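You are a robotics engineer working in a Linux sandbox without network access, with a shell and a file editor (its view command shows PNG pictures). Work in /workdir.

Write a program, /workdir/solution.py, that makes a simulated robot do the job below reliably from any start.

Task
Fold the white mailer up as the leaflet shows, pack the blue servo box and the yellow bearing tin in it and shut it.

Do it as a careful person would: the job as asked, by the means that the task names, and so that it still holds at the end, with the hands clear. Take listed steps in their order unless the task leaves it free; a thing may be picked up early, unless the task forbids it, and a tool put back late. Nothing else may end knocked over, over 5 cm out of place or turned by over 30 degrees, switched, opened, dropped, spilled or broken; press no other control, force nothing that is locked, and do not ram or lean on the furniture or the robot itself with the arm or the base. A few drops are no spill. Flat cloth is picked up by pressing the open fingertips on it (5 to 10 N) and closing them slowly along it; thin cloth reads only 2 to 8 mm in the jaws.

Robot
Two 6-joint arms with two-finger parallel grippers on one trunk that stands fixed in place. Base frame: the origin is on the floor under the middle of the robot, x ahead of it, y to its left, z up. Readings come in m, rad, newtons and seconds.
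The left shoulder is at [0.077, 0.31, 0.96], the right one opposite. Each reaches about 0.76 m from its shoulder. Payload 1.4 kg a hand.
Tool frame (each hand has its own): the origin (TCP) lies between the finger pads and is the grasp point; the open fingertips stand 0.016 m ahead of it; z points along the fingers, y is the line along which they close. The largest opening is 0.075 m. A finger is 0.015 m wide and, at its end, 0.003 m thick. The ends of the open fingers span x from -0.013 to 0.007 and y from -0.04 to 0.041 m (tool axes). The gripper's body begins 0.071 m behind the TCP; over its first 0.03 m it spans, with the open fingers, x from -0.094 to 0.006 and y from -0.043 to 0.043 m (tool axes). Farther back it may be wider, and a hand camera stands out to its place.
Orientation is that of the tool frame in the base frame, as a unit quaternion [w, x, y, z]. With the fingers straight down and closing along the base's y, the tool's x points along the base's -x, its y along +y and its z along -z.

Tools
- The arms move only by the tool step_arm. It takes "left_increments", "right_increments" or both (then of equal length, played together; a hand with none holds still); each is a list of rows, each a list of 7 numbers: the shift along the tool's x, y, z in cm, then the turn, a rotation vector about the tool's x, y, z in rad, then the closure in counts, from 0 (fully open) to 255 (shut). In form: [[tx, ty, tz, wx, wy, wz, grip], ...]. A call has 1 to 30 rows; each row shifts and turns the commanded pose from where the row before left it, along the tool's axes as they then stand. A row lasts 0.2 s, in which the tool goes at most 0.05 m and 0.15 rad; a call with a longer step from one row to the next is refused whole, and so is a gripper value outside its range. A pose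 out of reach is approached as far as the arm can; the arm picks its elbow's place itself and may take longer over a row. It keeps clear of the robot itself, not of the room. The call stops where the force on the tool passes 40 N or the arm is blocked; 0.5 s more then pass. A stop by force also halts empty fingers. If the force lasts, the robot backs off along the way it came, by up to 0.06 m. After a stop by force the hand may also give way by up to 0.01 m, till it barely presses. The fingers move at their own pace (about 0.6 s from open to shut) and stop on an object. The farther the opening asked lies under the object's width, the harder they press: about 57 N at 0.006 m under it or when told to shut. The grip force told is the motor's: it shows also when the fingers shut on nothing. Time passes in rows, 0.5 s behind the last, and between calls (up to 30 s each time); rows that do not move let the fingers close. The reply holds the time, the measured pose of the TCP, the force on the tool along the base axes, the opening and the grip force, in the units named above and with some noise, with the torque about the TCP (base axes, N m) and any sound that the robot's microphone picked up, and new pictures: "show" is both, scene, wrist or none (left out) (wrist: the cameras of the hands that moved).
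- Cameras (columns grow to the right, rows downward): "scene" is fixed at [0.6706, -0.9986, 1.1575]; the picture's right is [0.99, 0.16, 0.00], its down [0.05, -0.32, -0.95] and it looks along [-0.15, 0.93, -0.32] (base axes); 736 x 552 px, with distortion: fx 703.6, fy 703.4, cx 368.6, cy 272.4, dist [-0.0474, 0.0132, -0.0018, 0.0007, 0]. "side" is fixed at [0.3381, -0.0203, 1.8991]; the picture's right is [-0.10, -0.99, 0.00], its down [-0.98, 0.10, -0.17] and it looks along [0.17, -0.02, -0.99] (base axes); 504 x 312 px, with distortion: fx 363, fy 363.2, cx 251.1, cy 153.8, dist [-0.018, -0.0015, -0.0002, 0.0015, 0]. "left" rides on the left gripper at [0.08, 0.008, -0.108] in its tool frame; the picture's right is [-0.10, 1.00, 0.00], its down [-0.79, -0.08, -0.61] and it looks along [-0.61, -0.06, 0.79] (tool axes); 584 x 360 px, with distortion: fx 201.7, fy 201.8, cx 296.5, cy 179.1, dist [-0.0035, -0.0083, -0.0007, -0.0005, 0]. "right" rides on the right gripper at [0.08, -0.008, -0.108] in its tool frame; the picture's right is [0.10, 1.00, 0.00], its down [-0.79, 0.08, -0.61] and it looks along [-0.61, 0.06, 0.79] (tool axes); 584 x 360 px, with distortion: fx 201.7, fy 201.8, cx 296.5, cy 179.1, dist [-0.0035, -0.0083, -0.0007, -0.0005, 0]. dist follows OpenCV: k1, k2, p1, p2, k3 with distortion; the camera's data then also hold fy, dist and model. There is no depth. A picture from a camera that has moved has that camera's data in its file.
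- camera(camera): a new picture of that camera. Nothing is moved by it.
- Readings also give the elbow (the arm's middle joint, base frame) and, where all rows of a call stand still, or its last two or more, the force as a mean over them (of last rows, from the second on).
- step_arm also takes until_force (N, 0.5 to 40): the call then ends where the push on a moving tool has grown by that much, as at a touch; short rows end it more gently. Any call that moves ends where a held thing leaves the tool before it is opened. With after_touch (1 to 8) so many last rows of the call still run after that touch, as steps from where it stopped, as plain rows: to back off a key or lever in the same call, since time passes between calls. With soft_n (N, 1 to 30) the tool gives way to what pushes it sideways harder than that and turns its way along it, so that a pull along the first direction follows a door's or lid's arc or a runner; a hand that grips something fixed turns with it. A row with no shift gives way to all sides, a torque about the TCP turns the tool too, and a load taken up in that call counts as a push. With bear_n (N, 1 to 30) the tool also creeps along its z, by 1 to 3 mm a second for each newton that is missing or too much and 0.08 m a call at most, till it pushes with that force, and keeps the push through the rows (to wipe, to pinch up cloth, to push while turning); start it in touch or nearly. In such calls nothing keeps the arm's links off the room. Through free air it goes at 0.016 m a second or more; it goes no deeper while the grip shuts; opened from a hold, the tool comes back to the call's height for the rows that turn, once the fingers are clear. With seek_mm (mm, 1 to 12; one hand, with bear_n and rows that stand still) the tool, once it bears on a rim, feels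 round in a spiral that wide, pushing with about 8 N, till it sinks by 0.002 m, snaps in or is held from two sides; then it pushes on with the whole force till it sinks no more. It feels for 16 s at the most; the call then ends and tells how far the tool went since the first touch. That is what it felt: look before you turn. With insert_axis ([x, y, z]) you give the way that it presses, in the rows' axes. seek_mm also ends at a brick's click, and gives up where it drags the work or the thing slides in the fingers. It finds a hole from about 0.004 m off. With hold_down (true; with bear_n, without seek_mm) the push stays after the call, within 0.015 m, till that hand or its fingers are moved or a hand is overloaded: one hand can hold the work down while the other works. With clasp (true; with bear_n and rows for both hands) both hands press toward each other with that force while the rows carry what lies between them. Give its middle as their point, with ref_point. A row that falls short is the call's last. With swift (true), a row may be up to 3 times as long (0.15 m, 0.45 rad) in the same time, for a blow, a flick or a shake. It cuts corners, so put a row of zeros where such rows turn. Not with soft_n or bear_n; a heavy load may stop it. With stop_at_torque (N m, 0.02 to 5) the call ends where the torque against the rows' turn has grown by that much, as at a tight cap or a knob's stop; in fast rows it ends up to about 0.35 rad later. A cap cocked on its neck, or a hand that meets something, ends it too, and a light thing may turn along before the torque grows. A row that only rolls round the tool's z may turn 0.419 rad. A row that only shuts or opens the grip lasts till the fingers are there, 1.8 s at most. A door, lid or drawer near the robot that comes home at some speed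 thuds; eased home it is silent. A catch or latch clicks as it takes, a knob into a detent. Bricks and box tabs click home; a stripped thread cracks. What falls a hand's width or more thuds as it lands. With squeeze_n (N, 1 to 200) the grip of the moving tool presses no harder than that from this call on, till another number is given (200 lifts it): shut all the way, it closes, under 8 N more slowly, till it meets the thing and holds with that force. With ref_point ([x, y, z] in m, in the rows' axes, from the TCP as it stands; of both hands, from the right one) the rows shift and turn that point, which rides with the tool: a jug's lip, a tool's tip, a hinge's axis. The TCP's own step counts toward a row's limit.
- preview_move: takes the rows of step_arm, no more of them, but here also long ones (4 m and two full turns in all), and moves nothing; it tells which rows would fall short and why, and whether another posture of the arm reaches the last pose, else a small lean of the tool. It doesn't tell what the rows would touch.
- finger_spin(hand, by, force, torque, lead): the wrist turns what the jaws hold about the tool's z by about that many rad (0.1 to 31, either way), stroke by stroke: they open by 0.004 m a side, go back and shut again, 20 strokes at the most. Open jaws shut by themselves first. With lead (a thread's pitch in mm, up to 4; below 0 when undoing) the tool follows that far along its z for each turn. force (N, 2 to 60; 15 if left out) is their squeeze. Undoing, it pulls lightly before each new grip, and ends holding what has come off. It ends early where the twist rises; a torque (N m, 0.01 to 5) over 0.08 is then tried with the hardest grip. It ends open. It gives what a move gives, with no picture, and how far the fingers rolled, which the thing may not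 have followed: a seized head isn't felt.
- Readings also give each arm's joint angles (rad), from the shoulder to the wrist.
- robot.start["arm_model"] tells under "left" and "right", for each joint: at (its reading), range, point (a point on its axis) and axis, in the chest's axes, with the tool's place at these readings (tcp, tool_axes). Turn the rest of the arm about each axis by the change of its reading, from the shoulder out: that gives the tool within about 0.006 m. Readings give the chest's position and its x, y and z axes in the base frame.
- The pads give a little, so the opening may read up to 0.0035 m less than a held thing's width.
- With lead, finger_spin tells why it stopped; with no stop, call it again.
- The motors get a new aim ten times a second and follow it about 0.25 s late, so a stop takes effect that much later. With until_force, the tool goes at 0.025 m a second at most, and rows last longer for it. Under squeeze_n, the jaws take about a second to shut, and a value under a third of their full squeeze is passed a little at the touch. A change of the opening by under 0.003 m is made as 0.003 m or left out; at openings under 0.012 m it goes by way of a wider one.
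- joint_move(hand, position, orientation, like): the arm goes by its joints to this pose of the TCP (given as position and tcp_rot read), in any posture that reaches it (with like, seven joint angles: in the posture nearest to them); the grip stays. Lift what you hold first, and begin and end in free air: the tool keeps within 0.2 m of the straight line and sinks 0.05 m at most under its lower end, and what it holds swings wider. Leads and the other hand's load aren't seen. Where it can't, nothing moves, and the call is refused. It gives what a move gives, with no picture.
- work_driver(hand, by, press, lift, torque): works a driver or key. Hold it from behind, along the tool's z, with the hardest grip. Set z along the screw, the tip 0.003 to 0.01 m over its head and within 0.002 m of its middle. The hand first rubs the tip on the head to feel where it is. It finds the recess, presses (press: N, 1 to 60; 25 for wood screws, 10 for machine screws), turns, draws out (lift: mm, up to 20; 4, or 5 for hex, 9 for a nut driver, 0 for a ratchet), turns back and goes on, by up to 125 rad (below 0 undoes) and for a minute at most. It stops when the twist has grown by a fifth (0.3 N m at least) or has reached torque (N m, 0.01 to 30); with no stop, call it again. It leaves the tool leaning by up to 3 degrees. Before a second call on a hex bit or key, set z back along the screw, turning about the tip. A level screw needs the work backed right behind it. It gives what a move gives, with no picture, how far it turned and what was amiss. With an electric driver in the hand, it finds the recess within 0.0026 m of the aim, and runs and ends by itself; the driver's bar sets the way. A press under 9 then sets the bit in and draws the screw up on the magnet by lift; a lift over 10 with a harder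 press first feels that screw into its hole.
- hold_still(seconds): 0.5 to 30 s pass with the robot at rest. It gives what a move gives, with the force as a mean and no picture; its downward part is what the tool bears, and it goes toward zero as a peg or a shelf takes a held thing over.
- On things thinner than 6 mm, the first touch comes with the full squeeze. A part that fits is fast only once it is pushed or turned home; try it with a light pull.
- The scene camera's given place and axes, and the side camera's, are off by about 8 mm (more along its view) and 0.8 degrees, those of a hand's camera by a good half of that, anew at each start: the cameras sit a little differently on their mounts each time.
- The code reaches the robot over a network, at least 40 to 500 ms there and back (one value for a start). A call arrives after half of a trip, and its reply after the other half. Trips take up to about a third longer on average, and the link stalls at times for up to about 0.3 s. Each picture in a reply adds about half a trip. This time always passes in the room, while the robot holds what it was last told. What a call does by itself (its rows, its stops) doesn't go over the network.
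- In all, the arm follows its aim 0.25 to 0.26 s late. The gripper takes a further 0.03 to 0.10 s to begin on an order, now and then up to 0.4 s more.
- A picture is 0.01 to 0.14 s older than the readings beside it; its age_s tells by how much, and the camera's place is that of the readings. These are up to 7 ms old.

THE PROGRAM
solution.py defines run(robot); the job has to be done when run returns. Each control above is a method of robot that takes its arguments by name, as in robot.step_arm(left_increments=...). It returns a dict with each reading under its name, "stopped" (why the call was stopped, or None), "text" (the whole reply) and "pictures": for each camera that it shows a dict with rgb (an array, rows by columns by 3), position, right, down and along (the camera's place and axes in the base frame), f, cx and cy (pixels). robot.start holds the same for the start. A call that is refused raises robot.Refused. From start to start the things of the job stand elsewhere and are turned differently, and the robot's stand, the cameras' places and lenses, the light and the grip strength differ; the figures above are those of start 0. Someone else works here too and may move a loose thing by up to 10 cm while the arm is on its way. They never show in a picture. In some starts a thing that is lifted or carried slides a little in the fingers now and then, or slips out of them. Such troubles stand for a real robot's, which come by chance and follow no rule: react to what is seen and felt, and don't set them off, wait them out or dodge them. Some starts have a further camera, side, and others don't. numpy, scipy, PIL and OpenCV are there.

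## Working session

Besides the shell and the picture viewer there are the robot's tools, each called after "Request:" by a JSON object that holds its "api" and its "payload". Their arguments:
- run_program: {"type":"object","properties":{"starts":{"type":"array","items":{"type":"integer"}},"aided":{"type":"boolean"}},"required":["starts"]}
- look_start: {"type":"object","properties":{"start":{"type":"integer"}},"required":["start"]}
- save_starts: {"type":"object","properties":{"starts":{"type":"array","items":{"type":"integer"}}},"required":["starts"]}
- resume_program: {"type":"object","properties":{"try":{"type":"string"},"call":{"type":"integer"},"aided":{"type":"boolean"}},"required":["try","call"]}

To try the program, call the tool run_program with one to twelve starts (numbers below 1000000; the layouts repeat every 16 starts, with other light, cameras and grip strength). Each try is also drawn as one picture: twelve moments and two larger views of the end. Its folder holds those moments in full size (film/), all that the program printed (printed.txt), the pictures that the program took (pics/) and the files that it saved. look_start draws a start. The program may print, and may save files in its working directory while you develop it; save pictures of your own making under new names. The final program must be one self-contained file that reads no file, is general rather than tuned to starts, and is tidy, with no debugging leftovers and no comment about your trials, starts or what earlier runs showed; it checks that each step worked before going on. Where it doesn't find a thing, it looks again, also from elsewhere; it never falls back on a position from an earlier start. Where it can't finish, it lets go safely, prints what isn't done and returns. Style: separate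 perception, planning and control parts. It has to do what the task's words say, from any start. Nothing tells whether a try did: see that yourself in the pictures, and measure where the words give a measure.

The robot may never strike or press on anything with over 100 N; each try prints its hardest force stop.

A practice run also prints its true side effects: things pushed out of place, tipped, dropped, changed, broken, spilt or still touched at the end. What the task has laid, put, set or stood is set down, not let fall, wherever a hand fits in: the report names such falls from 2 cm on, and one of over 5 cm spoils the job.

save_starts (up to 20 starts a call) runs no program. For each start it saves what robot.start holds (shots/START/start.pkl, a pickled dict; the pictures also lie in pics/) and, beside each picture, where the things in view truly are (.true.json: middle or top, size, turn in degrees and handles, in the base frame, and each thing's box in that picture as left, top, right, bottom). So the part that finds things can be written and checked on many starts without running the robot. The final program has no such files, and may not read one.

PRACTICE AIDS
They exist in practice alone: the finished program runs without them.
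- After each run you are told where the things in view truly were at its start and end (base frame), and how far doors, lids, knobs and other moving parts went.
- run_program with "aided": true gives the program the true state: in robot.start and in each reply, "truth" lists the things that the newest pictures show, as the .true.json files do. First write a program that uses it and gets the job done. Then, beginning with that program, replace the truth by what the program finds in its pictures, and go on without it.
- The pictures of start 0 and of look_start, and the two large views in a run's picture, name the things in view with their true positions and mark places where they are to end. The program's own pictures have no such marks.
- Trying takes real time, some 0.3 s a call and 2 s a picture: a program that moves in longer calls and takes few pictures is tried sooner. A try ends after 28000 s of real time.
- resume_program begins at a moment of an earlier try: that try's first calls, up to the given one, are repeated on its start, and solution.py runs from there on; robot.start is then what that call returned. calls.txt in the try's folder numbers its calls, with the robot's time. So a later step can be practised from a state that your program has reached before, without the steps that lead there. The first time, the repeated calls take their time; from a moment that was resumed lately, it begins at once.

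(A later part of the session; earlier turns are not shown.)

View /workdir/shots/0/pics/000_side.png

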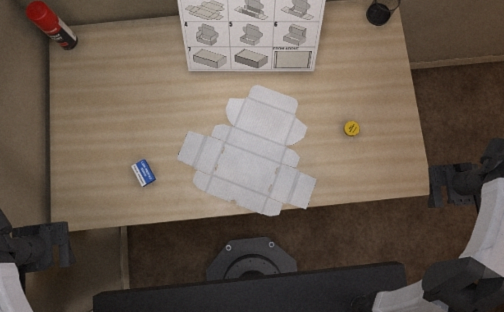

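```bash
cd /workdir; cat > summ.py <<'E'
import pickle,json,glob,cv2,numpy as np
tiles=[];tiles2=[]
for s in range(16):
    d=pickle.load(open(f'shots/{s}/start.pkl','rb'))
    print('==',s,list(d['pictures'].keys()),d['chest position'],d['left_position'],d['right_position'], np.round(d['pictures']['scene']['position'],2), d['pictures']['scene']['f'])
    seen={}
    for f in glob.glob(f'shots/{s}/pics/*.true.json'):
        for t in json.load(open(f))['things']:
            t.pop('box',None); seen[t['name']]=t
    for n,t in seen.items(): print('   ',n,{k:v for k,v in t.items() if k in('centre','top','size','yaw','pivot','foot_top_z','handles')})
    p=d['pictures']
    im=p['side']['rgb'] if 'side' in p else np.zeros((312,504,3),np.uint8)
    im=cv2.resize(im,(504,312)).copy(); cv2.putText(im,str(s),(5,25),0,1,(255,0,0),2)
    tiles.append(im)
    im=cv2.resize(p['scene']['rgb'],(490,368)).copy(); cv2.putText(im,str(s),(5,25),0,1,(255,0,0),2)
    tiles2.append(im)
for n,t in(('side',tiles),('scene',tiles2)):
    cv2.imwrite(f'/tmp/all_{n}.png',np.vstack([np.hstack(t[i*4:i*4+4]) for i in range(4)])[...,::-1])
E
python3 summ.py; python3 -c "import mujoco;print(mujoco.__version__)"
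```

```text
== 0 ['scene', 'right', 'left', 'side'] [0.0, -0.0, 0.9599] [0.2728, 0.4532, 1.0092] [0.3128, -0.5375, 0.9556] [ 0.67 -1.    1.16] 703.6
    white mailer {'centre': [0.485, -0.023, 0.741], 'size': [0.196, 0.113, 0.003], 'yaw': -117.0, 'foot_top_z': [0.74, 0.743]}
    blue servo box {'centre': [0.505, 0.303, 0.75], 'size': [0.075, 0.046, 0.02], 'yaw': -156.0, 'foot_top_z': [0.74, 0.76]}
    white mailer inside {'top': [0.489, -0.025, 0.743], 'size': [0.152, 0.086], 'yaw': -117.0}
    yellow bearing tin {'centre': [0.582, -0.377, 0.748], 'size': [0.049, 0.049, 0.016], 'yaw': -38.0, 'foot_top_z': [0.74, 0.756]}
    white mailer right inner wall {'centre': [0.398, -0.196, 0.741], 'handles': [[0.388, -0.215, 0.741]], 'pivot': [0.411, -0.17, 0.741]}
    white mailer right wall top {'centre': [0.413, -0.167, 0.741], 'pivot': [0.414, -0.164, 0.741]}
== 1 ['scene', 'right', 'left', 'side'] [0.0001, 0.0, 0.96] [0.2601, 0.0823, 0.9932] [0.2955, -0.5604, 0.9556] [-0.   -0.88  1.16] 703.6
    white mailer {'centre': [0.379, -0.068, 0.741], 'size': [0.196, 0.113, 0.003], 'yaw': -93.0, 'foot_top_z': [0.74, 0.743]}
    blue servo box {'centre': [0.455, 0.297, 0.75], 'size': [0.075, 0.046, 0.02], 'yaw': -53.0, 'foot_top_z': [0.74, 0.76]}
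    white mailer inside {'top': [0.383, -0.068, 0.743], 'size': [0.152, 0.086], 'yaw': -93.0}
    yellow bearing tin {'centre': [0.441, -0.378, 0.748], 'size': [0.049, 0.049, 0.016], 'yaw': 55.0, 'foot_top_z': [0.74, 0.756]}
    white mailer left front ear {'centre': [0.301, 0.056, 0.741], 'handles': [[0.306, 0.076, 0.741]], 'pivot': [0.297, 0.032, 0.741]}
    white mailer left outer wall {'centre': [0.386, 0.06, 0.741], 'pivot': [0.384, 0.03, 0.741]}
    white mailer left wall top {'centre': [0.387, 0.093, 0.741], 'pivot': [0.387, 0.089, 0.741]}
    white mailer left inner wall {'centre': [0.389, 0.125, 0.741], 'handles': [[0.39, 0.146, 0.741]], 'pivot': [0.388, 0.096, 0.741]}
    white mailer front wall {'centre': [0.293, -0.063, 0.741], 'pivot': [0.322, -0.065, 0.741]}
    white mailer left back ear {'centre': [0.47, 0.047, 0.741], 'handles': [[0.467, 0.067, 0.741]], 'pivot': [0.47, 0.022, 0.741]}
    white mailer back wall {'centre': [0.465, -0.073, 0.741], 'pivot': [0.435, -0.071, 0.741]}
    white mailer right front ear {'centre': [0.287, -0.183, 0.741], 'handles': [[0.29, -0.203, 0.741]], 'pivot': [0.287, -0.158, 0.741]}
    white mailer right inner wall {'centre': [0.368, -0.261, 0.741], 'handles': [[0.367, -0.282, 0.741]], 'pivot': [0.369, -0.232, 0.741]}
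    white mailer right outer wall {'centre': [0.371, -0.196, 0.741], 'pivot': [0.373, -0.166, 0.741]}
    white mailer left lid wing {'centre': [0.556, 0.031, 0.741], 'handles': [[0.568, 0.051, 0.741]], 'pivot': [0.552, 0.01, 0.741]}
    white mailer right wall top {'centre': [0.37, -0.229, 0.741], 'pivot': [0.37, -0.225, 0.741]}
== 2 ['scene', 'right', 'left', 'side'] [-0.0002, -0.0001, 0.96] [0.2529, 0.4744, 1.011] [0.3179, -0.1011, 0.9549] [ 0.06 -1.13  1.16] 703.6
    white mailer {'centre': [0.41, 0.05, 0.741], 'size': [0.196, 0.113, 0.003], 'yaw': -77.0, 'foot_top_z': [0.74, 0.743]}
    blue servo box {'centre': [0.467, 0.336, 0.75], 'size': [0.075, 0.046, 0.02], 'yaw': -33.0, 'foot_top_z': [0.74, 0.76]}
    white mailer inside {'top': [0.414, 0.051, 0.743], 'size': [0.152, 0.086], 'yaw': -77.0}
    yellow bearing tin {'centre': [0.488, -0.346, 0.748], 'size': [0.049, 0.049, 0.016], 'yaw': 44.0, 'foot_top_z': [0.74, 0.756]}
    white mailer right front ear {'centre': [0.354, -0.086, 0.741], 'handles': [[0.362, -0.104, 0.741]], 'pivot': [0.346, -0.062, 0.741]}
    white mailer right outer wall {'centre': [0.438, -0.075, 0.741], 'pivot': [0.432, -0.046, 0.741]}
    white mailer right wall top {'centre': [0.445, -0.107, 0.741], 'pivot': [0.445, -0.103, 0.741]}
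    white mailer right inner wall {'centre': [0.453, -0.138, 0.741], 'handles': [[0.457, -0.159, 0.741]], 'pivot': [0.446, -0.11, 0.741]}
    white mailer front wall {'centre': [0.326, 0.031, 0.741], 'pivot': [0.355, 0.037, 0.741]}
    white mailer right back ear {'centre': [0.519, -0.048, 0.741], 'handles': [[0.519, -0.068, 0.741]], 'pivot': [0.515, -0.023, 0.741]}
    white mailer back wall {'centre': [0.494, 0.069, 0.741], 'pivot': [0.465, 0.062, 0.741]}
    white mailer left front ear {'centre': [0.301, 0.148, 0.741], 'handles': [[0.3, 0.168, 0.741]], 'pivot': [0.304, 0.123, 0.741]}
    white mailer left outer wall {'centre': [0.381, 0.175, 0.741], 'pivot': [0.388, 0.146, 0.741]}
    white mailer right lid wing {'centre': [0.601, -0.018, 0.741], 'handles': [[0.617, -0.035, 0.741]], 'pivot': [0.594, 0.002, 0.741]}
    white mailer left inner wall {'centre': [0.367, 0.238, 0.741], 'handles': [[0.362, 0.259, 0.741]], 'pivot': [0.373, 0.21, 0.741]}
    white mailer left wall top {'centre': [0.374, 0.207, 0.741], 'pivot': [0.375, 0.203, 0.741]}
== 3 ['scene', 'right', 'left', 'side'] [0.0, -0.0, 0.96] [0.2956, 0.4084, 0.951] [0.3651, -0.2724, 0.9539] [ 0.15 -1.18  1.12] 703.6
    white mailer {'centre': [0.394, -0.128, 0.741], 'size': [0.196, 0.113, 0.003], 'yaw': 23.0, 'foot_top_z': [0.74, 0.743]}
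    blue servo box {'centre': [0.42, 0.22, 0.75], 'size': [0.075, 0.046, 0.02], 'yaw': -29.0, 'foot_top_z': [0.74, 0.76]}
    white mailer inside {'top': [0.393, -0.125, 0.743], 'size': [0.152, 0.086], 'yaw': 23.0}
    yellow bearing tin {'centre': [0.482, -0.361, 0.748], 'size': [0.049, 0.049, 0.016], 'yaw': 75.0, 'foot_top_z': [0.74, 0.756]}
    white mailer left front ear {'centre': [0.318, -0.254, 0.741], 'handles': [[0.298, -0.258, 0.741]], 'pivot': [0.342, -0.246, 0.741]}
    white mailer front wall {'centre': [0.428, -0.207, 0.741], 'pivot': [0.417, -0.18, 0.741]}
    white mailer left outer wall {'centre': [0.277, -0.179, 0.741], 'pivot': [0.304, -0.167, 0.741]}
    white mailer left wall top {'centre': [0.247, -0.192, 0.741], 'pivot': [0.25, -0.191, 0.741]}
    white mailer left inner wall {'centre': [0.217, -0.205, 0.741], 'handles': [[0.197, -0.213, 0.741]], 'pivot': [0.244, -0.193, 0.741]}
    white mailer right front ear {'centre': [0.538, -0.159, 0.741], 'handles': [[0.554, -0.148, 0.741]], 'pivot': [0.516, -0.171, 0.741]}
    white mailer left back ear {'centre': [0.251, -0.098, 0.741], 'handles': [[0.234, -0.109, 0.741]], 'pivot': [0.273, -0.086, 0.741]}
    white mailer back wall {'centre': [0.36, -0.049, 0.741], 'pivot': [0.372, -0.077, 0.741]}
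    white mailer right outer wall {'centre': [0.512, -0.078, 0.741], 'pivot': [0.485, -0.09, 0.741]}
    white mailer right wall top {'centre': [0.542, -0.065, 0.741], 'pivot': [0.539, -0.066, 0.741]}
    white mailer right back ear {'centre': [0.471, -0.003, 0.741], 'handles': [[0.491, 0.001, 0.741]], 'pivot': [0.447, -0.011, 0.741]}
    white mailer left lid wing {'centre': [0.227, -0.014, 0.741], 'handles': [[0.204, -0.011, 0.741]], 'pivot': [0.248, -0.008, 0.741]}
== 4 ['scene', 'right', 'left', 'side'] [0.0001, 0.0, 0.9601] [0.2821, 0.4316, 0.9955] [0.3779, -0.1899, 0.9528] [ 0.02 -0.76  1.11] 703.6
    white mailer {'centre': [0.366, -0.091, 0.741], 'size': [0.196, 0.113, 0.003], 'yaw': -116.0, 'foot_top_z': [0.74, 0.743]}
    blue servo box {'centre': [0.496, 0.329, 0.75], 'size': [0.075, 0.046, 0.02], 'yaw': 176.0, 'foot_top_z': [0.74, 0.76]}
    white mailer inside {'top': [0.369, -0.093, 0.743], 'size': [0.152, 0.086], 'yaw': -116.0}
    yellow bearing tin {'centre': [0.397, -0.339, 0.748], 'size': [0.049, 0.049, 0.016], 'yaw': -10.0, 'foot_top_z': [0.74, 0.756]}
    white mailer right back ear {'centre': [0.39, -0.236, 0.741], 'handles': [[0.378, -0.252, 0.741]], 'pivot': [0.403, -0.214, 0.741]}
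    white mailer right outer wall {'centre': [0.31, -0.206, 0.741], 'pivot': [0.323, -0.18, 0.741]}
    white mailer back wall {'centre': [0.443, -0.128, 0.741], 'pivot': [0.417, -0.115, 0.741]}
    white mailer right wall top {'centre': [0.296, -0.236, 0.741], 'pivot': [0.298, -0.233, 0.741]}
    white mailer right lid wing {'centre': [0.473, -0.263, 0.741], 'handles': [[0.475, -0.287, 0.741]], 'pivot': [0.48, -0.243, 0.741]}
    white mailer right inner wall {'centre': [0.282, -0.265, 0.741], 'handles': [[0.273, -0.284, 0.741]], 'pivot': [0.295, -0.239, 0.741]}
    white mailer right front ear {'centre': [0.237, -0.162, 0.741], 'handles': [[0.233, -0.182, 0.741]], 'pivot': [0.246, -0.139, 0.741]}
    white mailer lid {'centre': [0.519, -0.165, 0.741], 'pivot': [0.47, -0.141, 0.741]}
    white mailer front wall {'centre': [0.288, -0.054, 0.741], 'pivot': [0.315, -0.066, 0.741]}
    white mailer left back ear {'centre': [0.494, -0.02, 0.741], 'handles': [[0.499, 0.0, 0.741]], 'pivot': [0.485, -0.043, 0.741]}
    white mailer tuck flap {'centre': [0.592, -0.2, 0.741], 'handles': [[0.608, -0.208, 0.741]], 'pivot': [0.569, -0.189, 0.741]}
    white mailer left outer wall {'centre': [0.421, 0.024, 0.741], 'pivot': [0.408, -0.002, 0.741]}
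== 5 ['scene', 'right', 'left', 'side'] [-0.0002, 0.0001, 0.9598] [0.2596, 0.0817, 1.0007] [0.3189, -0.5315, 0.9555] [ 0.05 -1.26  1.18] 703.6
    white mailer {'centre': [0.458, -0.053, 0.741], 'size': [0.196, 0.113, 0.003], 'yaw': -25.0, 'foot_top_z': [0.74, 0.743]}
    blue servo box {'centre': [0.44, 0.354, 0.75], 'size': [0.075, 0.046, 0.02], 'yaw': 57.0, 'foot_top_z': [0.74, 0.76]}
    white mailer inside {'top': [0.46, -0.05, 0.743], 'size': [0.152, 0.086], 'yaw': -25.0}
    yellow bearing tin {'centre': [0.436, -0.272, 0.748], 'size': [0.049, 0.049, 0.016], 'yaw': -144.0, 'foot_top_z': [0.74, 0.756]}
    white mailer left inner wall {'centre': [0.283, 0.028, 0.741], 'handles': [[0.263, 0.037, 0.741]], 'pivot': [0.309, 0.016, 0.741]}
    white mailer left wall top {'centre': [0.312, 0.014, 0.741], 'pivot': [0.315, 0.013, 0.741]}
    white mailer left outer wall {'centre': [0.342, 0.0, 0.741], 'pivot': [0.369, -0.012, 0.741]}
    white mailer left back ear {'centre': [0.385, 0.074, 0.741], 'handles': [[0.365, 0.078, 0.741]], 'pivot': [0.408, 0.065, 0.741]}
    white mailer left front ear {'centre': [0.314, -0.08, 0.741], 'handles': [[0.297, -0.068, 0.741]], 'pivot': [0.335, -0.092, 0.741]}
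    white mailer left lid wing {'centre': [0.431, 0.148, 0.741], 'handles': [[0.418, 0.167, 0.741]], 'pivot': [0.45, 0.136, 0.741]}
    white mailer back wall {'centre': [0.494, 0.025, 0.741], 'pivot': [0.482, -0.002, 0.741]}
    white mailer lid {'centre': [0.529, 0.101, 0.741], 'pivot': [0.506, 0.051, 0.741]}
    white mailer front wall {'centre': [0.422, -0.131, 0.741], 'pivot': [0.434, -0.105, 0.741]}
    white mailer tuck flap {'centre': [0.563, 0.175, 0.741], 'handles': [[0.571, 0.191, 0.741]], 'pivot': [0.552, 0.151, 0.741]}
    white mailer right back ear {'centre': [0.602, -0.027, 0.741], 'handles': [[0.618, -0.039, 0.741]], 'pivot': [0.58, -0.015, 0.741]}
    white mailer right lid wing {'centre': [0.628, 0.056, 0.741], 'handles': [[0.652, 0.058, 0.741]], 'pivot': [0.608, 0.063, 0.741]}
== 6 ['scene', 'right', 'left', 'side'] [-0.0, 0.0001, 0.96] [0.2662, 0.0566, 0.9544] [0.3559, -0.2587, 0.9546] [ 0.07 -1.1   1.32] 703.6
    white mailer {'centre': [0.469, -0.124, 0.741], 'size': [0.196, 0.113, 0.003], 'yaw': -41.0, 'foot_top_z': [0.74, 0.743]}
    blue servo box {'centre': [0.477, 0.207, 0.75], 'size': [0.075, 0.046, 0.02], 'yaw': -158.0, 'foot_top_z': [0.74, 0.76]}
    white mailer inside {'top': [0.471, -0.121, 0.743], 'size': [0.152, 0.086], 'yaw': -41.0}
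    yellow bearing tin {'centre': [0.441, -0.332, 0.748], 'size': [0.049, 0.049, 0.016], 'yaw': -179.0, 'foot_top_z': [0.74, 0.756]}
    white mailer left inner wall {'centre': [0.322, 0.002, 0.741], 'handles': [[0.306, 0.016, 0.741]], 'pivot': [0.344, -0.017, 0.741]}
    white mailer front wall {'centre': [0.413, -0.189, 0.741], 'pivot': [0.432, -0.166, 0.741]}
    white mailer left wall top {'centre': [0.347, -0.019, 0.741], 'pivot': [0.349, -0.021, 0.741]}
    white mailer left outer wall {'centre': [0.372, -0.04, 0.741], 'pivot': [0.394, -0.06, 0.741]}
    white mailer right front ear {'centre': [0.504, -0.266, 0.741], 'handles': [[0.522, -0.276, 0.741]], 'pivot': [0.484, -0.251, 0.741]}
    white mailer left front ear {'centre': [0.323, -0.11, 0.741], 'handles': [[0.31, -0.094, 0.741]], 'pivot': [0.34, -0.128, 0.741]}
    white mailer left back ear {'centre': [0.433, 0.019, 0.741], 'handles': [[0.416, 0.028, 0.741]], 'pivot': [0.453, 0.004, 0.741]}
    white mailer right outer wall {'centre': [0.566, -0.207, 0.741], 'pivot': [0.543, -0.188, 0.741]}
    white mailer left lid wing {'centre': [0.498, 0.077, 0.741], 'handles': [[0.49, 0.099, 0.741]], 'pivot': [0.513, 0.061, 0.741]}
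    white mailer right wall top {'centre': [0.591, -0.229, 0.741], 'pivot': [0.588, -0.226, 0.741]}
    white mailer right inner wall {'centre': [0.615, -0.25, 0.741], 'handles': [[0.631, -0.263, 0.741]], 'pivot': [0.593, -0.231, 0.741]}
    white mailer back wall {'centre': [0.525, -0.058, 0.741], 'pivot': [0.506, -0.081, 0.741]}
== 7 ['scene', 'right', 'left', 'side'] [0.0, -0.0, 0.96] [0.2572, 0.4719, 0.9534] [0.3135, -0.1139, 0.9547] [ 0.21 -0.79  1.1 ] 646.4
    white mailer {'centre': [0.298, 0.017, 0.741], 'size': [0.196, 0.113, 0.003], 'yaw': -63.0, 'foot_top_z': [0.74, 0.743]}
    blue servo box {'centre': [0.414, 0.326, 0.75], 'size': [0.075, 0.046, 0.02], 'yaw': 143.0, 'foot_top_z': [0.74, 0.76]}
    white mailer inside {'top': [0.301, 0.019, 0.743], 'size': [0.152, 0.086], 'yaw': -63.0}
    yellow bearing tin {'centre': [0.373, -0.312, 0.748], 'size': [0.049, 0.049, 0.016], 'yaw': 22.0, 'foot_top_z': [0.74, 0.756]}
    white mailer right front ear {'centre': [0.278, -0.128, 0.741], 'handles': [[0.29, -0.144, 0.741]], 'pivot': [0.264, -0.107, 0.741]}
    white mailer right outer wall {'centre': [0.357, -0.097, 0.741], 'pivot': [0.343, -0.07, 0.741]}
    white mailer right wall top {'centre': [0.372, -0.126, 0.741], 'pivot': [0.37, -0.123, 0.741]}
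    white mailer right inner wall {'centre': [0.387, -0.155, 0.741], 'handles': [[0.396, -0.173, 0.741]], 'pivot': [0.373, -0.129, 0.741]}
    white mailer right back ear {'centre': [0.428, -0.051, 0.741], 'handles': [[0.434, -0.07, 0.741]], 'pivot': [0.418, -0.027, 0.741]}
    white mailer front wall {'centre': [0.222, -0.022, 0.741], 'pivot': [0.248, -0.009, 0.741]}
    white mailer back wall {'centre': [0.374, 0.057, 0.741], 'pivot': [0.348, 0.043, 0.741]}
    white mailer right lid wing {'centre': [0.5, -0.001, 0.741], 'handles': [[0.52, -0.014, 0.741]], 'pivot': [0.488, 0.017, 0.741]}
    white mailer left front ear {'centre': [0.167, 0.084, 0.741], 'handles': [[0.162, 0.104, 0.741]], 'pivot': [0.177, 0.061, 0.741]}
    white mailer lid {'centre': [0.449, 0.095, 0.741], 'pivot': [0.4, 0.07, 0.741]}
    white mailer left outer wall {'centre': [0.239, 0.131, 0.741], 'pivot': [0.253, 0.104, 0.741]}
    white mailer left inner wall {'centre': [0.209, 0.188, 0.741], 'handles': [[0.199, 0.207, 0.741]], 'pivot': [0.222, 0.163, 0.741]}
== 8 ['scene', 'right', 'left', 'side'] [-0.0001, 0.0002, 0.9599] [0.3074, 0.375, 0.9497] [0.3074, -0.3165, 0.9936] [-0.09 -1.21  1.34] 703.6
    white mailer {'centre': [0.4, -0.18, 0.741], 'size': [0.196, 0.113, 0.003], 'yaw': -121.0, 'foot_top_z': [0.74, 0.743]}
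    blue servo box {'centre': [0.332, 0.249, 0.75], 'size': [0.075, 0.046, 0.02], 'yaw': 61.0, 'foot_top_z': [0.74, 0.76]}
    white mailer inside {'top': [0.403, -0.182, 0.743], 'size': [0.152, 0.086], 'yaw': -121.0}
    yellow bearing tin {'centre': [0.332, -0.467, 0.748], 'size': [0.049, 0.049, 0.016], 'yaw': 70.0, 'foot_top_z': [0.74, 0.756]}
    white mailer right wall top {'centre': [0.317, -0.318, 0.741], 'pivot': [0.319, -0.315, 0.741]}
    white mailer right inner wall {'centre': [0.301, -0.345, 0.741], 'handles': [[0.29, -0.364, 0.741]], 'pivot': [0.316, -0.321, 0.741]}
    white mailer right outer wall {'centre': [0.334, -0.29, 0.741], 'pivot': [0.349, -0.264, 0.741]}
    white mailer right front ear {'centre': [0.266, -0.239, 0.741], 'handles': [[0.259, -0.258, 0.741]], 'pivot': [0.277, -0.217, 0.741]}
    white mailer right back ear {'centre': [0.411, -0.326, 0.741], 'handles': [[0.398, -0.341, 0.741]], 'pivot': [0.426, -0.306, 0.741]}
    white mailer front wall {'centre': [0.326, -0.136, 0.741], 'pivot': [0.352, -0.151, 0.741]}
    white mailer back wall {'centre': [0.474, -0.224, 0.741], 'pivot': [0.448, -0.209, 0.741]}
    white mailer right lid wing {'centre': [0.491, -0.361, 0.741], 'handles': [[0.491, -0.384, 0.741]], 'pivot': [0.5, -0.341, 0.741]}
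    white mailer lid {'centre': [0.546, -0.267, 0.741], 'pivot': [0.499, -0.239, 0.741]}
    white mailer left outer wall {'centre': [0.466, -0.07, 0.741], 'pivot': [0.451, -0.095, 0.741]}
    white mailer left front ear {'centre': [0.389, -0.033, 0.741], 'handles': [[0.402, -0.019, 0.741]], 'pivot': [0.374, -0.054, 0.741]}
    white mailer left back ear {'centre': [0.534, -0.121, 0.741], 'handles': [[0.541, -0.102, 0.741]], 'pivot': [0.523, -0.143, 0.741]}
== 9 ['scene', 'right', 'left', 'side'] [0.0001, 0.0002, 0.9601] [0.2657, 0.0574, 1.0017] [0.2177, -0.5088, 0.9815] [ 0.22 -0.98  1.06] 703.6
    white mailer {'centre': [0.394, -0.123, 0.741], 'size': [0.196, 0.113, 0.003], 'yaw': -55.0, 'foot_top_z': [0.74, 0.743]}
    blue servo box {'centre': [0.507, 0.205, 0.75], 'size': [0.075, 0.046, 0.02], 'yaw': 125.0, 'foot_top_z': [0.74, 0.76]}
    white mailer inside {'top': [0.398, -0.121, 0.743], 'size': [0.152, 0.086], 'yaw': -55.0}
    yellow bearing tin {'centre': [0.493, -0.389, 0.748], 'size': [0.049, 0.049, 0.016], 'yaw': -43.0, 'foot_top_z': [0.74, 0.756]}
    white mailer left inner wall {'centre': [0.284, 0.035, 0.741], 'handles': [[0.272, 0.052, 0.741]], 'pivot': [0.3, 0.011, 0.741]}
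    white mailer left wall top {'centre': [0.302, 0.008, 0.741], 'pivot': [0.304, 0.005, 0.741]}
    white mailer left outer wall {'centre': [0.321, -0.019, 0.741], 'pivot': [0.338, -0.043, 0.741]}
    white mailer left front ear {'centre': [0.256, -0.074, 0.741], 'handles': [[0.248, -0.056, 0.741]], 'pivot': [0.269, -0.095, 0.741]}
    white mailer left back ear {'centre': [0.395, 0.023, 0.741], 'handles': [[0.381, 0.037, 0.741]], 'pivot': [0.411, 0.004, 0.741]}
    white mailer left lid wing {'centre': [0.472, 0.064, 0.741], 'handles': [[0.47, 0.087, 0.741]], 'pivot': [0.483, 0.045, 0.741]}
    white mailer front wall {'centre': [0.324, -0.173, 0.741], 'pivot': [0.348, -0.156, 0.741]}
    white mailer back wall {'centre': [0.465, -0.074, 0.741], 'pivot': [0.441, -0.091, 0.741]}
    white mailer lid {'centre': [0.534, -0.026, 0.741], 'pivot': [0.489, -0.057, 0.741]}
    white mailer right front ear {'centre': [0.394, -0.27, 0.741], 'handles': [[0.408, -0.284, 0.741]], 'pivot': [0.378, -0.251, 0.741]}
    white mailer tuck flap {'centre': [0.6, 0.021, 0.741], 'handles': [[0.615, 0.031, 0.741]], 'pivot': [0.579, 0.006, 0.741]}
    white mailer right outer wall {'centre': [0.468, -0.228, 0.741], 'pivot': [0.451, -0.204, 0.741]}
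== 10 ['scene', 'right', 'left', 'side'] [0.0, 0.0, 0.9599] [0.2905, 0.4227, 1.0049] [0.2795, -0.5718, 0.9543] [-0.12 -0.81  1.14] 703.6
    white mailer {'centre': [0.431, -0.095, 0.741], 'size': [0.196, 0.113, 0.003], 'yaw': -58.0, 'foot_top_z': [0.74, 0.743]}
    blue servo box {'centre': [0.555, 0.224, 0.75], 'size': [0.075, 0.046, 0.02], 'yaw': 175.0, 'foot_top_z': [0.74, 0.76]}
    white mailer inside {'top': [0.434, -0.093, 0.743], 'size': [0.152, 0.086], 'yaw': -58.0}
    yellow bearing tin {'centre': [0.467, -0.39, 0.748], 'size': [0.049, 0.049, 0.016], 'yaw': -28.0, 'foot_top_z': [0.74, 0.756]}
    white mailer right front ear {'centre': [0.421, -0.241, 0.741], 'handles': [[0.435, -0.256, 0.741]], 'pivot': [0.407, -0.221, 0.741]}
    white mailer left inner wall {'centre': [0.33, 0.07, 0.741], 'handles': [[0.319, 0.088, 0.741]], 'pivot': [0.345, 0.045, 0.741]}
== 11 ['scene', 'right', 'left', 'side'] [0.0, 0.0, 0.9601] [0.3041, 0.3921, 0.9523] [0.1992, -0.5188, 0.9995] [-0.23 -1.15  1.2 ] 703.6
    white mailer {'centre': [0.434, -0.181, 0.741], 'size': [0.196, 0.113, 0.003], 'yaw': -91.0, 'foot_top_z': [0.74, 0.743]}
    blue servo box {'centre': [0.511, 0.228, 0.75], 'size': [0.075, 0.046, 0.02], 'yaw': -123.0, 'foot_top_z': [0.74, 0.76]}
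    white mailer inside {'top': [0.438, -0.181, 0.743], 'size': [0.152, 0.086], 'yaw': -91.0}
    yellow bearing tin {'centre': [0.492, -0.456, 0.748], 'size': [0.049, 0.049, 0.016], 'yaw': 34.0, 'foot_top_z': [0.74, 0.756]}
    white mailer right front ear {'centre': [0.347, -0.3, 0.741], 'handles': [[0.351, -0.319, 0.741]], 'pivot': [0.346, -0.275, 0.741]}
    white mailer right inner wall {'centre': [0.431, -0.374, 0.741], 'handles': [[0.431, -0.395, 0.741]], 'pivot': [0.432, -0.345, 0.741]}
    white mailer right wall top {'centre': [0.432, -0.342, 0.741], 'pivot': [0.432, -0.338, 0.741]}
    white mailer right outer wall {'centre': [0.432, -0.309, 0.741], 'pivot': [0.432, -0.279, 0.741]}
    white mailer front wall {'centre': [0.348, -0.18, 0.741], 'pivot': [0.377, -0.18, 0.741]}
== 12 ['scene', 'right', 'left', 'side'] [0.0001, 0.0002, 0.96] [0.3011, 0.1433, 1.0005] [0.3057, -0.1314, 1.0047] [ 0.16 -0.83  1.05] 703.6
    white mailer {'centre': [0.427, 0.054, 0.741], 'size': [0.196, 0.113, 0.003], 'yaw': -139.0, 'foot_top_z': [0.74, 0.743]}
    blue servo box {'centre': [0.4, 0.32, 0.75], 'size': [0.075, 0.046, 0.02], 'yaw': 137.0, 'foot_top_z': [0.74, 0.76]}
    white mailer inside {'top': [0.43, 0.051, 0.743], 'size': [0.152, 0.086], 'yaw': -139.0}
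    yellow bearing tin {'centre': [0.501, -0.326, 0.748], 'size': [0.049, 0.049, 0.016], 'yaw': 18.0, 'foot_top_z': [0.74, 0.756]}
    white mailer right inner wall {'centre': [0.281, -0.073, 0.741], 'handles': [[0.265, -0.087, 0.741]], 'pivot': [0.303, -0.054, 0.741]}
    white mailer front wall {'centre': [0.371, 0.118, 0.741], 'pivot': [0.39, 0.096, 0.741]}
    white mailer right wall top {'centre': [0.306, -0.052, 0.741], 'pivot': [0.309, -0.049, 0.741]}
    white mailer right front ear {'centre': [0.281, 0.039, 0.741], 'handles': [[0.269, 0.023, 0.741]], 'pivot': [0.299, 0.057, 0.741]}
    white mailer right outer wall {'centre': [0.331, -0.03, 0.741], 'pivot': [0.353, -0.011, 0.741]}
    white mailer right back ear {'centre': [0.392, -0.089, 0.741], 'handles': [[0.375, -0.099, 0.741]], 'pivot': [0.413, -0.074, 0.741]}
    white mailer right lid wing {'centre': [0.457, -0.147, 0.741], 'handles': [[0.45, -0.169, 0.741]], 'pivot': [0.472, -0.131, 0.741]}
    white mailer left front ear {'centre': [0.463, 0.196, 0.741], 'handles': [[0.48, 0.206, 0.741]], 'pivot': [0.442, 0.181, 0.741]}
    white mailer back wall {'centre': [0.484, -0.011, 0.741], 'pivot': [0.464, 0.011, 0.741]}
    white mailer left outer wall {'centre': [0.524, 0.137, 0.741], 'pivot': [0.502, 0.118, 0.741]}
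    white mailer lid {'centre': [0.539, -0.075, 0.741], 'pivot': [0.503, -0.034, 0.741]}
    white mailer left wall top {'centre': [0.549, 0.159, 0.741], 'pivot': [0.546, 0.157, 0.741]}
== 13 ['scene', 'right', 'left', 'side'] [-0.0, 0.0, 0.9601] [0.3122, 0.1155, 0.9536] [0.3053, -0.5502, 0.9543] [-0.12 -0.88  1.07] 703.6
    white mailer {'centre': [0.317, -0.038, 0.741], 'size': [0.196, 0.113, 0.003], 'yaw': -121.0, 'foot_top_z': [0.74, 0.743]}
    blue servo box {'centre': [0.408, 0.28, 0.75], 'size': [0.075, 0.046, 0.02], 'yaw': 88.0, 'foot_top_z': [0.74, 0.76]}
    white mailer inside {'top': [0.321, -0.04, 0.743], 'size': [0.152, 0.086], 'yaw': -121.0}
    yellow bearing tin {'centre': [0.461, -0.342, 0.748], 'size': [0.049, 0.049, 0.016], 'yaw': 95.0, 'foot_top_z': [0.74, 0.756]}
    white mailer left front ear {'centre': [0.307, 0.109, 0.741], 'handles': [[0.321, 0.123, 0.741]], 'pivot': [0.292, 0.088, 0.741]}
    white mailer left outer wall {'centre': [0.384, 0.072, 0.741], 'pivot': [0.368, 0.046, 0.741]}
    white mailer left wall top {'centre': [0.401, 0.1, 0.741], 'pivot': [0.399, 0.097, 0.741]}
    white mailer left inner wall {'centre': [0.418, 0.127, 0.741], 'handles': [[0.429, 0.146, 0.741]], 'pivot': [0.402, 0.103, 0.741]}
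    white mailer front wall {'centre': [0.244, 0.007, 0.741], 'pivot': [0.269, -0.008, 0.741]}
    white mailer left back ear {'centre': [0.452, 0.021, 0.741], 'handles': [[0.459, 0.04, 0.741]], 'pivot': [0.441, -0.002, 0.741]}
    white mailer back wall {'centre': [0.391, -0.082, 0.741], 'pivot': [0.366, -0.067, 0.741]}
    white mailer right front ear {'centre': [0.183, -0.096, 0.741], 'handles': [[0.176, -0.115, 0.741]], 'pivot': [0.194, -0.074, 0.741]}
    white mailer left lid wing {'centre': [0.52, -0.034, 0.741], 'handles': [[0.541, -0.022, 0.741]], 'pivot': [0.507, -0.051, 0.741]}
    white mailer right outer wall {'centre': [0.251, -0.147, 0.741], 'pivot': [0.266, -0.122, 0.741]}
    white mailer lid {'centre': [0.463, -0.126, 0.741], 'pivot': [0.416, -0.098, 0.741]}
    white mailer right back ear {'centre': [0.328, -0.184, 0.741], 'handles': [[0.314, -0.199, 0.741]], 'pivot': [0.342, -0.164, 0.741]}
== 14 ['scene', 'right', 'left', 'side'] [0.0, 0.0001, 0.9601] [0.2665, 0.0556, 0.9547] [0.2251, -0.5071, 0.9861] [ 0.21 -0.97  1.1 ] 703.6
    white mailer {'centre': [0.395, -0.116, 0.741], 'size': [0.196, 0.113, 0.003], 'yaw': -108.0, 'foot_top_z': [0.74, 0.743]}
    blue servo box {'centre': [0.403, 0.227, 0.75], 'size': [0.075, 0.046, 0.02], 'yaw': 86.0, 'foot_top_z': [0.74, 0.76]}
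    white mailer inside {'top': [0.399, -0.117, 0.743], 'size': [0.152, 0.086], 'yaw': -108.0}
    yellow bearing tin {'centre': [0.445, -0.33, 0.748], 'size': [0.049, 0.049, 0.016], 'yaw': -106.0, 'foot_top_z': [0.74, 0.756]}
    white mailer left front ear {'centre': [0.351, 0.025, 0.741], 'handles': [[0.361, 0.042, 0.741]], 'pivot': [0.342, 0.001, 0.741]}
    white mailer front wall {'centre': [0.313, -0.089, 0.741], 'pivot': [0.341, -0.098, 0.741]}
    white mailer left outer wall {'centre': [0.434, 0.006, 0.741], 'pivot': [0.425, -0.022, 0.741]}
    white mailer left wall top {'centre': [0.444, 0.037, 0.741], 'pivot': [0.443, 0.034, 0.741]}
    white mailer left inner wall {'centre': [0.454, 0.068, 0.741], 'handles': [[0.461, 0.088, 0.741]], 'pivot': [0.445, 0.04, 0.741]}
    white mailer right front ear {'centre': [0.277, -0.203, 0.741], 'handles': [[0.275, -0.223, 0.741]], 'pivot': [0.283, -0.179, 0.741]}
    white mailer right inner wall {'centre': [0.335, -0.299, 0.741], 'handles': [[0.329, -0.32, 0.741]], 'pivot': [0.344, -0.272, 0.741]}
    white mailer left back ear {'centre': [0.512, -0.028, 0.741], 'handles': [[0.515, -0.008, 0.741]], 'pivot': [0.507, -0.052, 0.741]}
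    white mailer back wall {'centre': [0.477, -0.142, 0.741], 'pivot': [0.449, -0.133, 0.741]}
    white mailer right wall top {'centre': [0.345, -0.269, 0.741], 'pivot': [0.346, -0.265, 0.741]}
    white mailer right outer wall {'centre': [0.355, -0.237, 0.741], 'pivot': [0.364, -0.209, 0.741]}
    white mailer right back ear {'centre': [0.438, -0.256, 0.741], 'handles': [[0.429, -0.273, 0.741]], 'pivot': [0.448, -0.233, 0.741]}
== 15 ['scene', 'right', 'left', 'side'] [0.0001, -0.0001, 0.9602] [0.2689, 0.0425, 0.9548] [0.2531, -0.5906, 0.956] [ 0.58 -1.03  1.2 ] 703.6
    white mailer {'centre': [0.341, -0.129, 0.741], 'size': [0.196, 0.113, 0.003], 'yaw': -76.0, 'foot_top_z': [0.74, 0.743]}
    blue servo box {'centre': [0.376, 0.259, 0.75], 'size': [0.075, 0.046, 0.02], 'yaw': -104.0, 'foot_top_z': [0.74, 0.76]}
    white mailer inside {'top': [0.345, -0.128, 0.743], 'size': [0.152, 0.086], 'yaw': -76.0}
    yellow bearing tin {'centre': [0.43, -0.411, 0.748], 'size': [0.049, 0.049, 0.016], 'yaw': -126.0, 'foot_top_z': [0.74, 0.756]}
    white mailer left inner wall {'centre': [0.295, 0.059, 0.741], 'handles': [[0.29, 0.079, 0.741]], 'pivot': [0.302, 0.031, 0.741]}
    white mailer left wall top {'centre': [0.303, 0.027, 0.741], 'pivot': [0.304, 0.024, 0.741]}
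    white mailer left outer wall {'centre': [0.311, -0.005, 0.741], 'pivot': [0.318, -0.033, 0.741]}
    white mailer left front ear {'centre': [0.23, -0.033, 0.741], 'handles': [[0.23, -0.013, 0.741]], 'pivot': [0.234, -0.057, 0.741]}
    white mailer left back ear {'centre': [0.395, 0.008, 0.741], 'handles': [[0.386, 0.026, 0.741]], 'pivot': [0.403, -0.016, 0.741]}
    white mailer front wall {'centre': [0.258, -0.149, 0.741], 'pivot': [0.286, -0.142, 0.741]}
    white mailer left lid wing {'centre': [0.482, 0.018, 0.741], 'handles': [[0.488, 0.04, 0.741]], 'pivot': [0.484, -0.004, 0.741]}
    white mailer back wall {'centre': [0.425, -0.108, 0.741], 'pivot': [0.396, -0.115, 0.741]}
    white mailer lid {'centre': [0.507, -0.088, 0.741], 'pivot': [0.453, -0.101, 0.741]}
    white mailer right inner wall {'centre': [0.387, -0.316, 0.741], 'handles': [[0.392, -0.337, 0.741]], 'pivot': [0.38, -0.288, 0.741]}
    white mailer right front ear {'centre': [0.288, -0.265, 0.741], 'handles': [[0.296, -0.283, 0.741]], 'pivot': [0.28, -0.242, 0.741]}
    white mailer right outer wall {'centre': [0.372, -0.253, 0.741], 'pivot': [0.365, -0.224, 0.741]}
3.10.0
```

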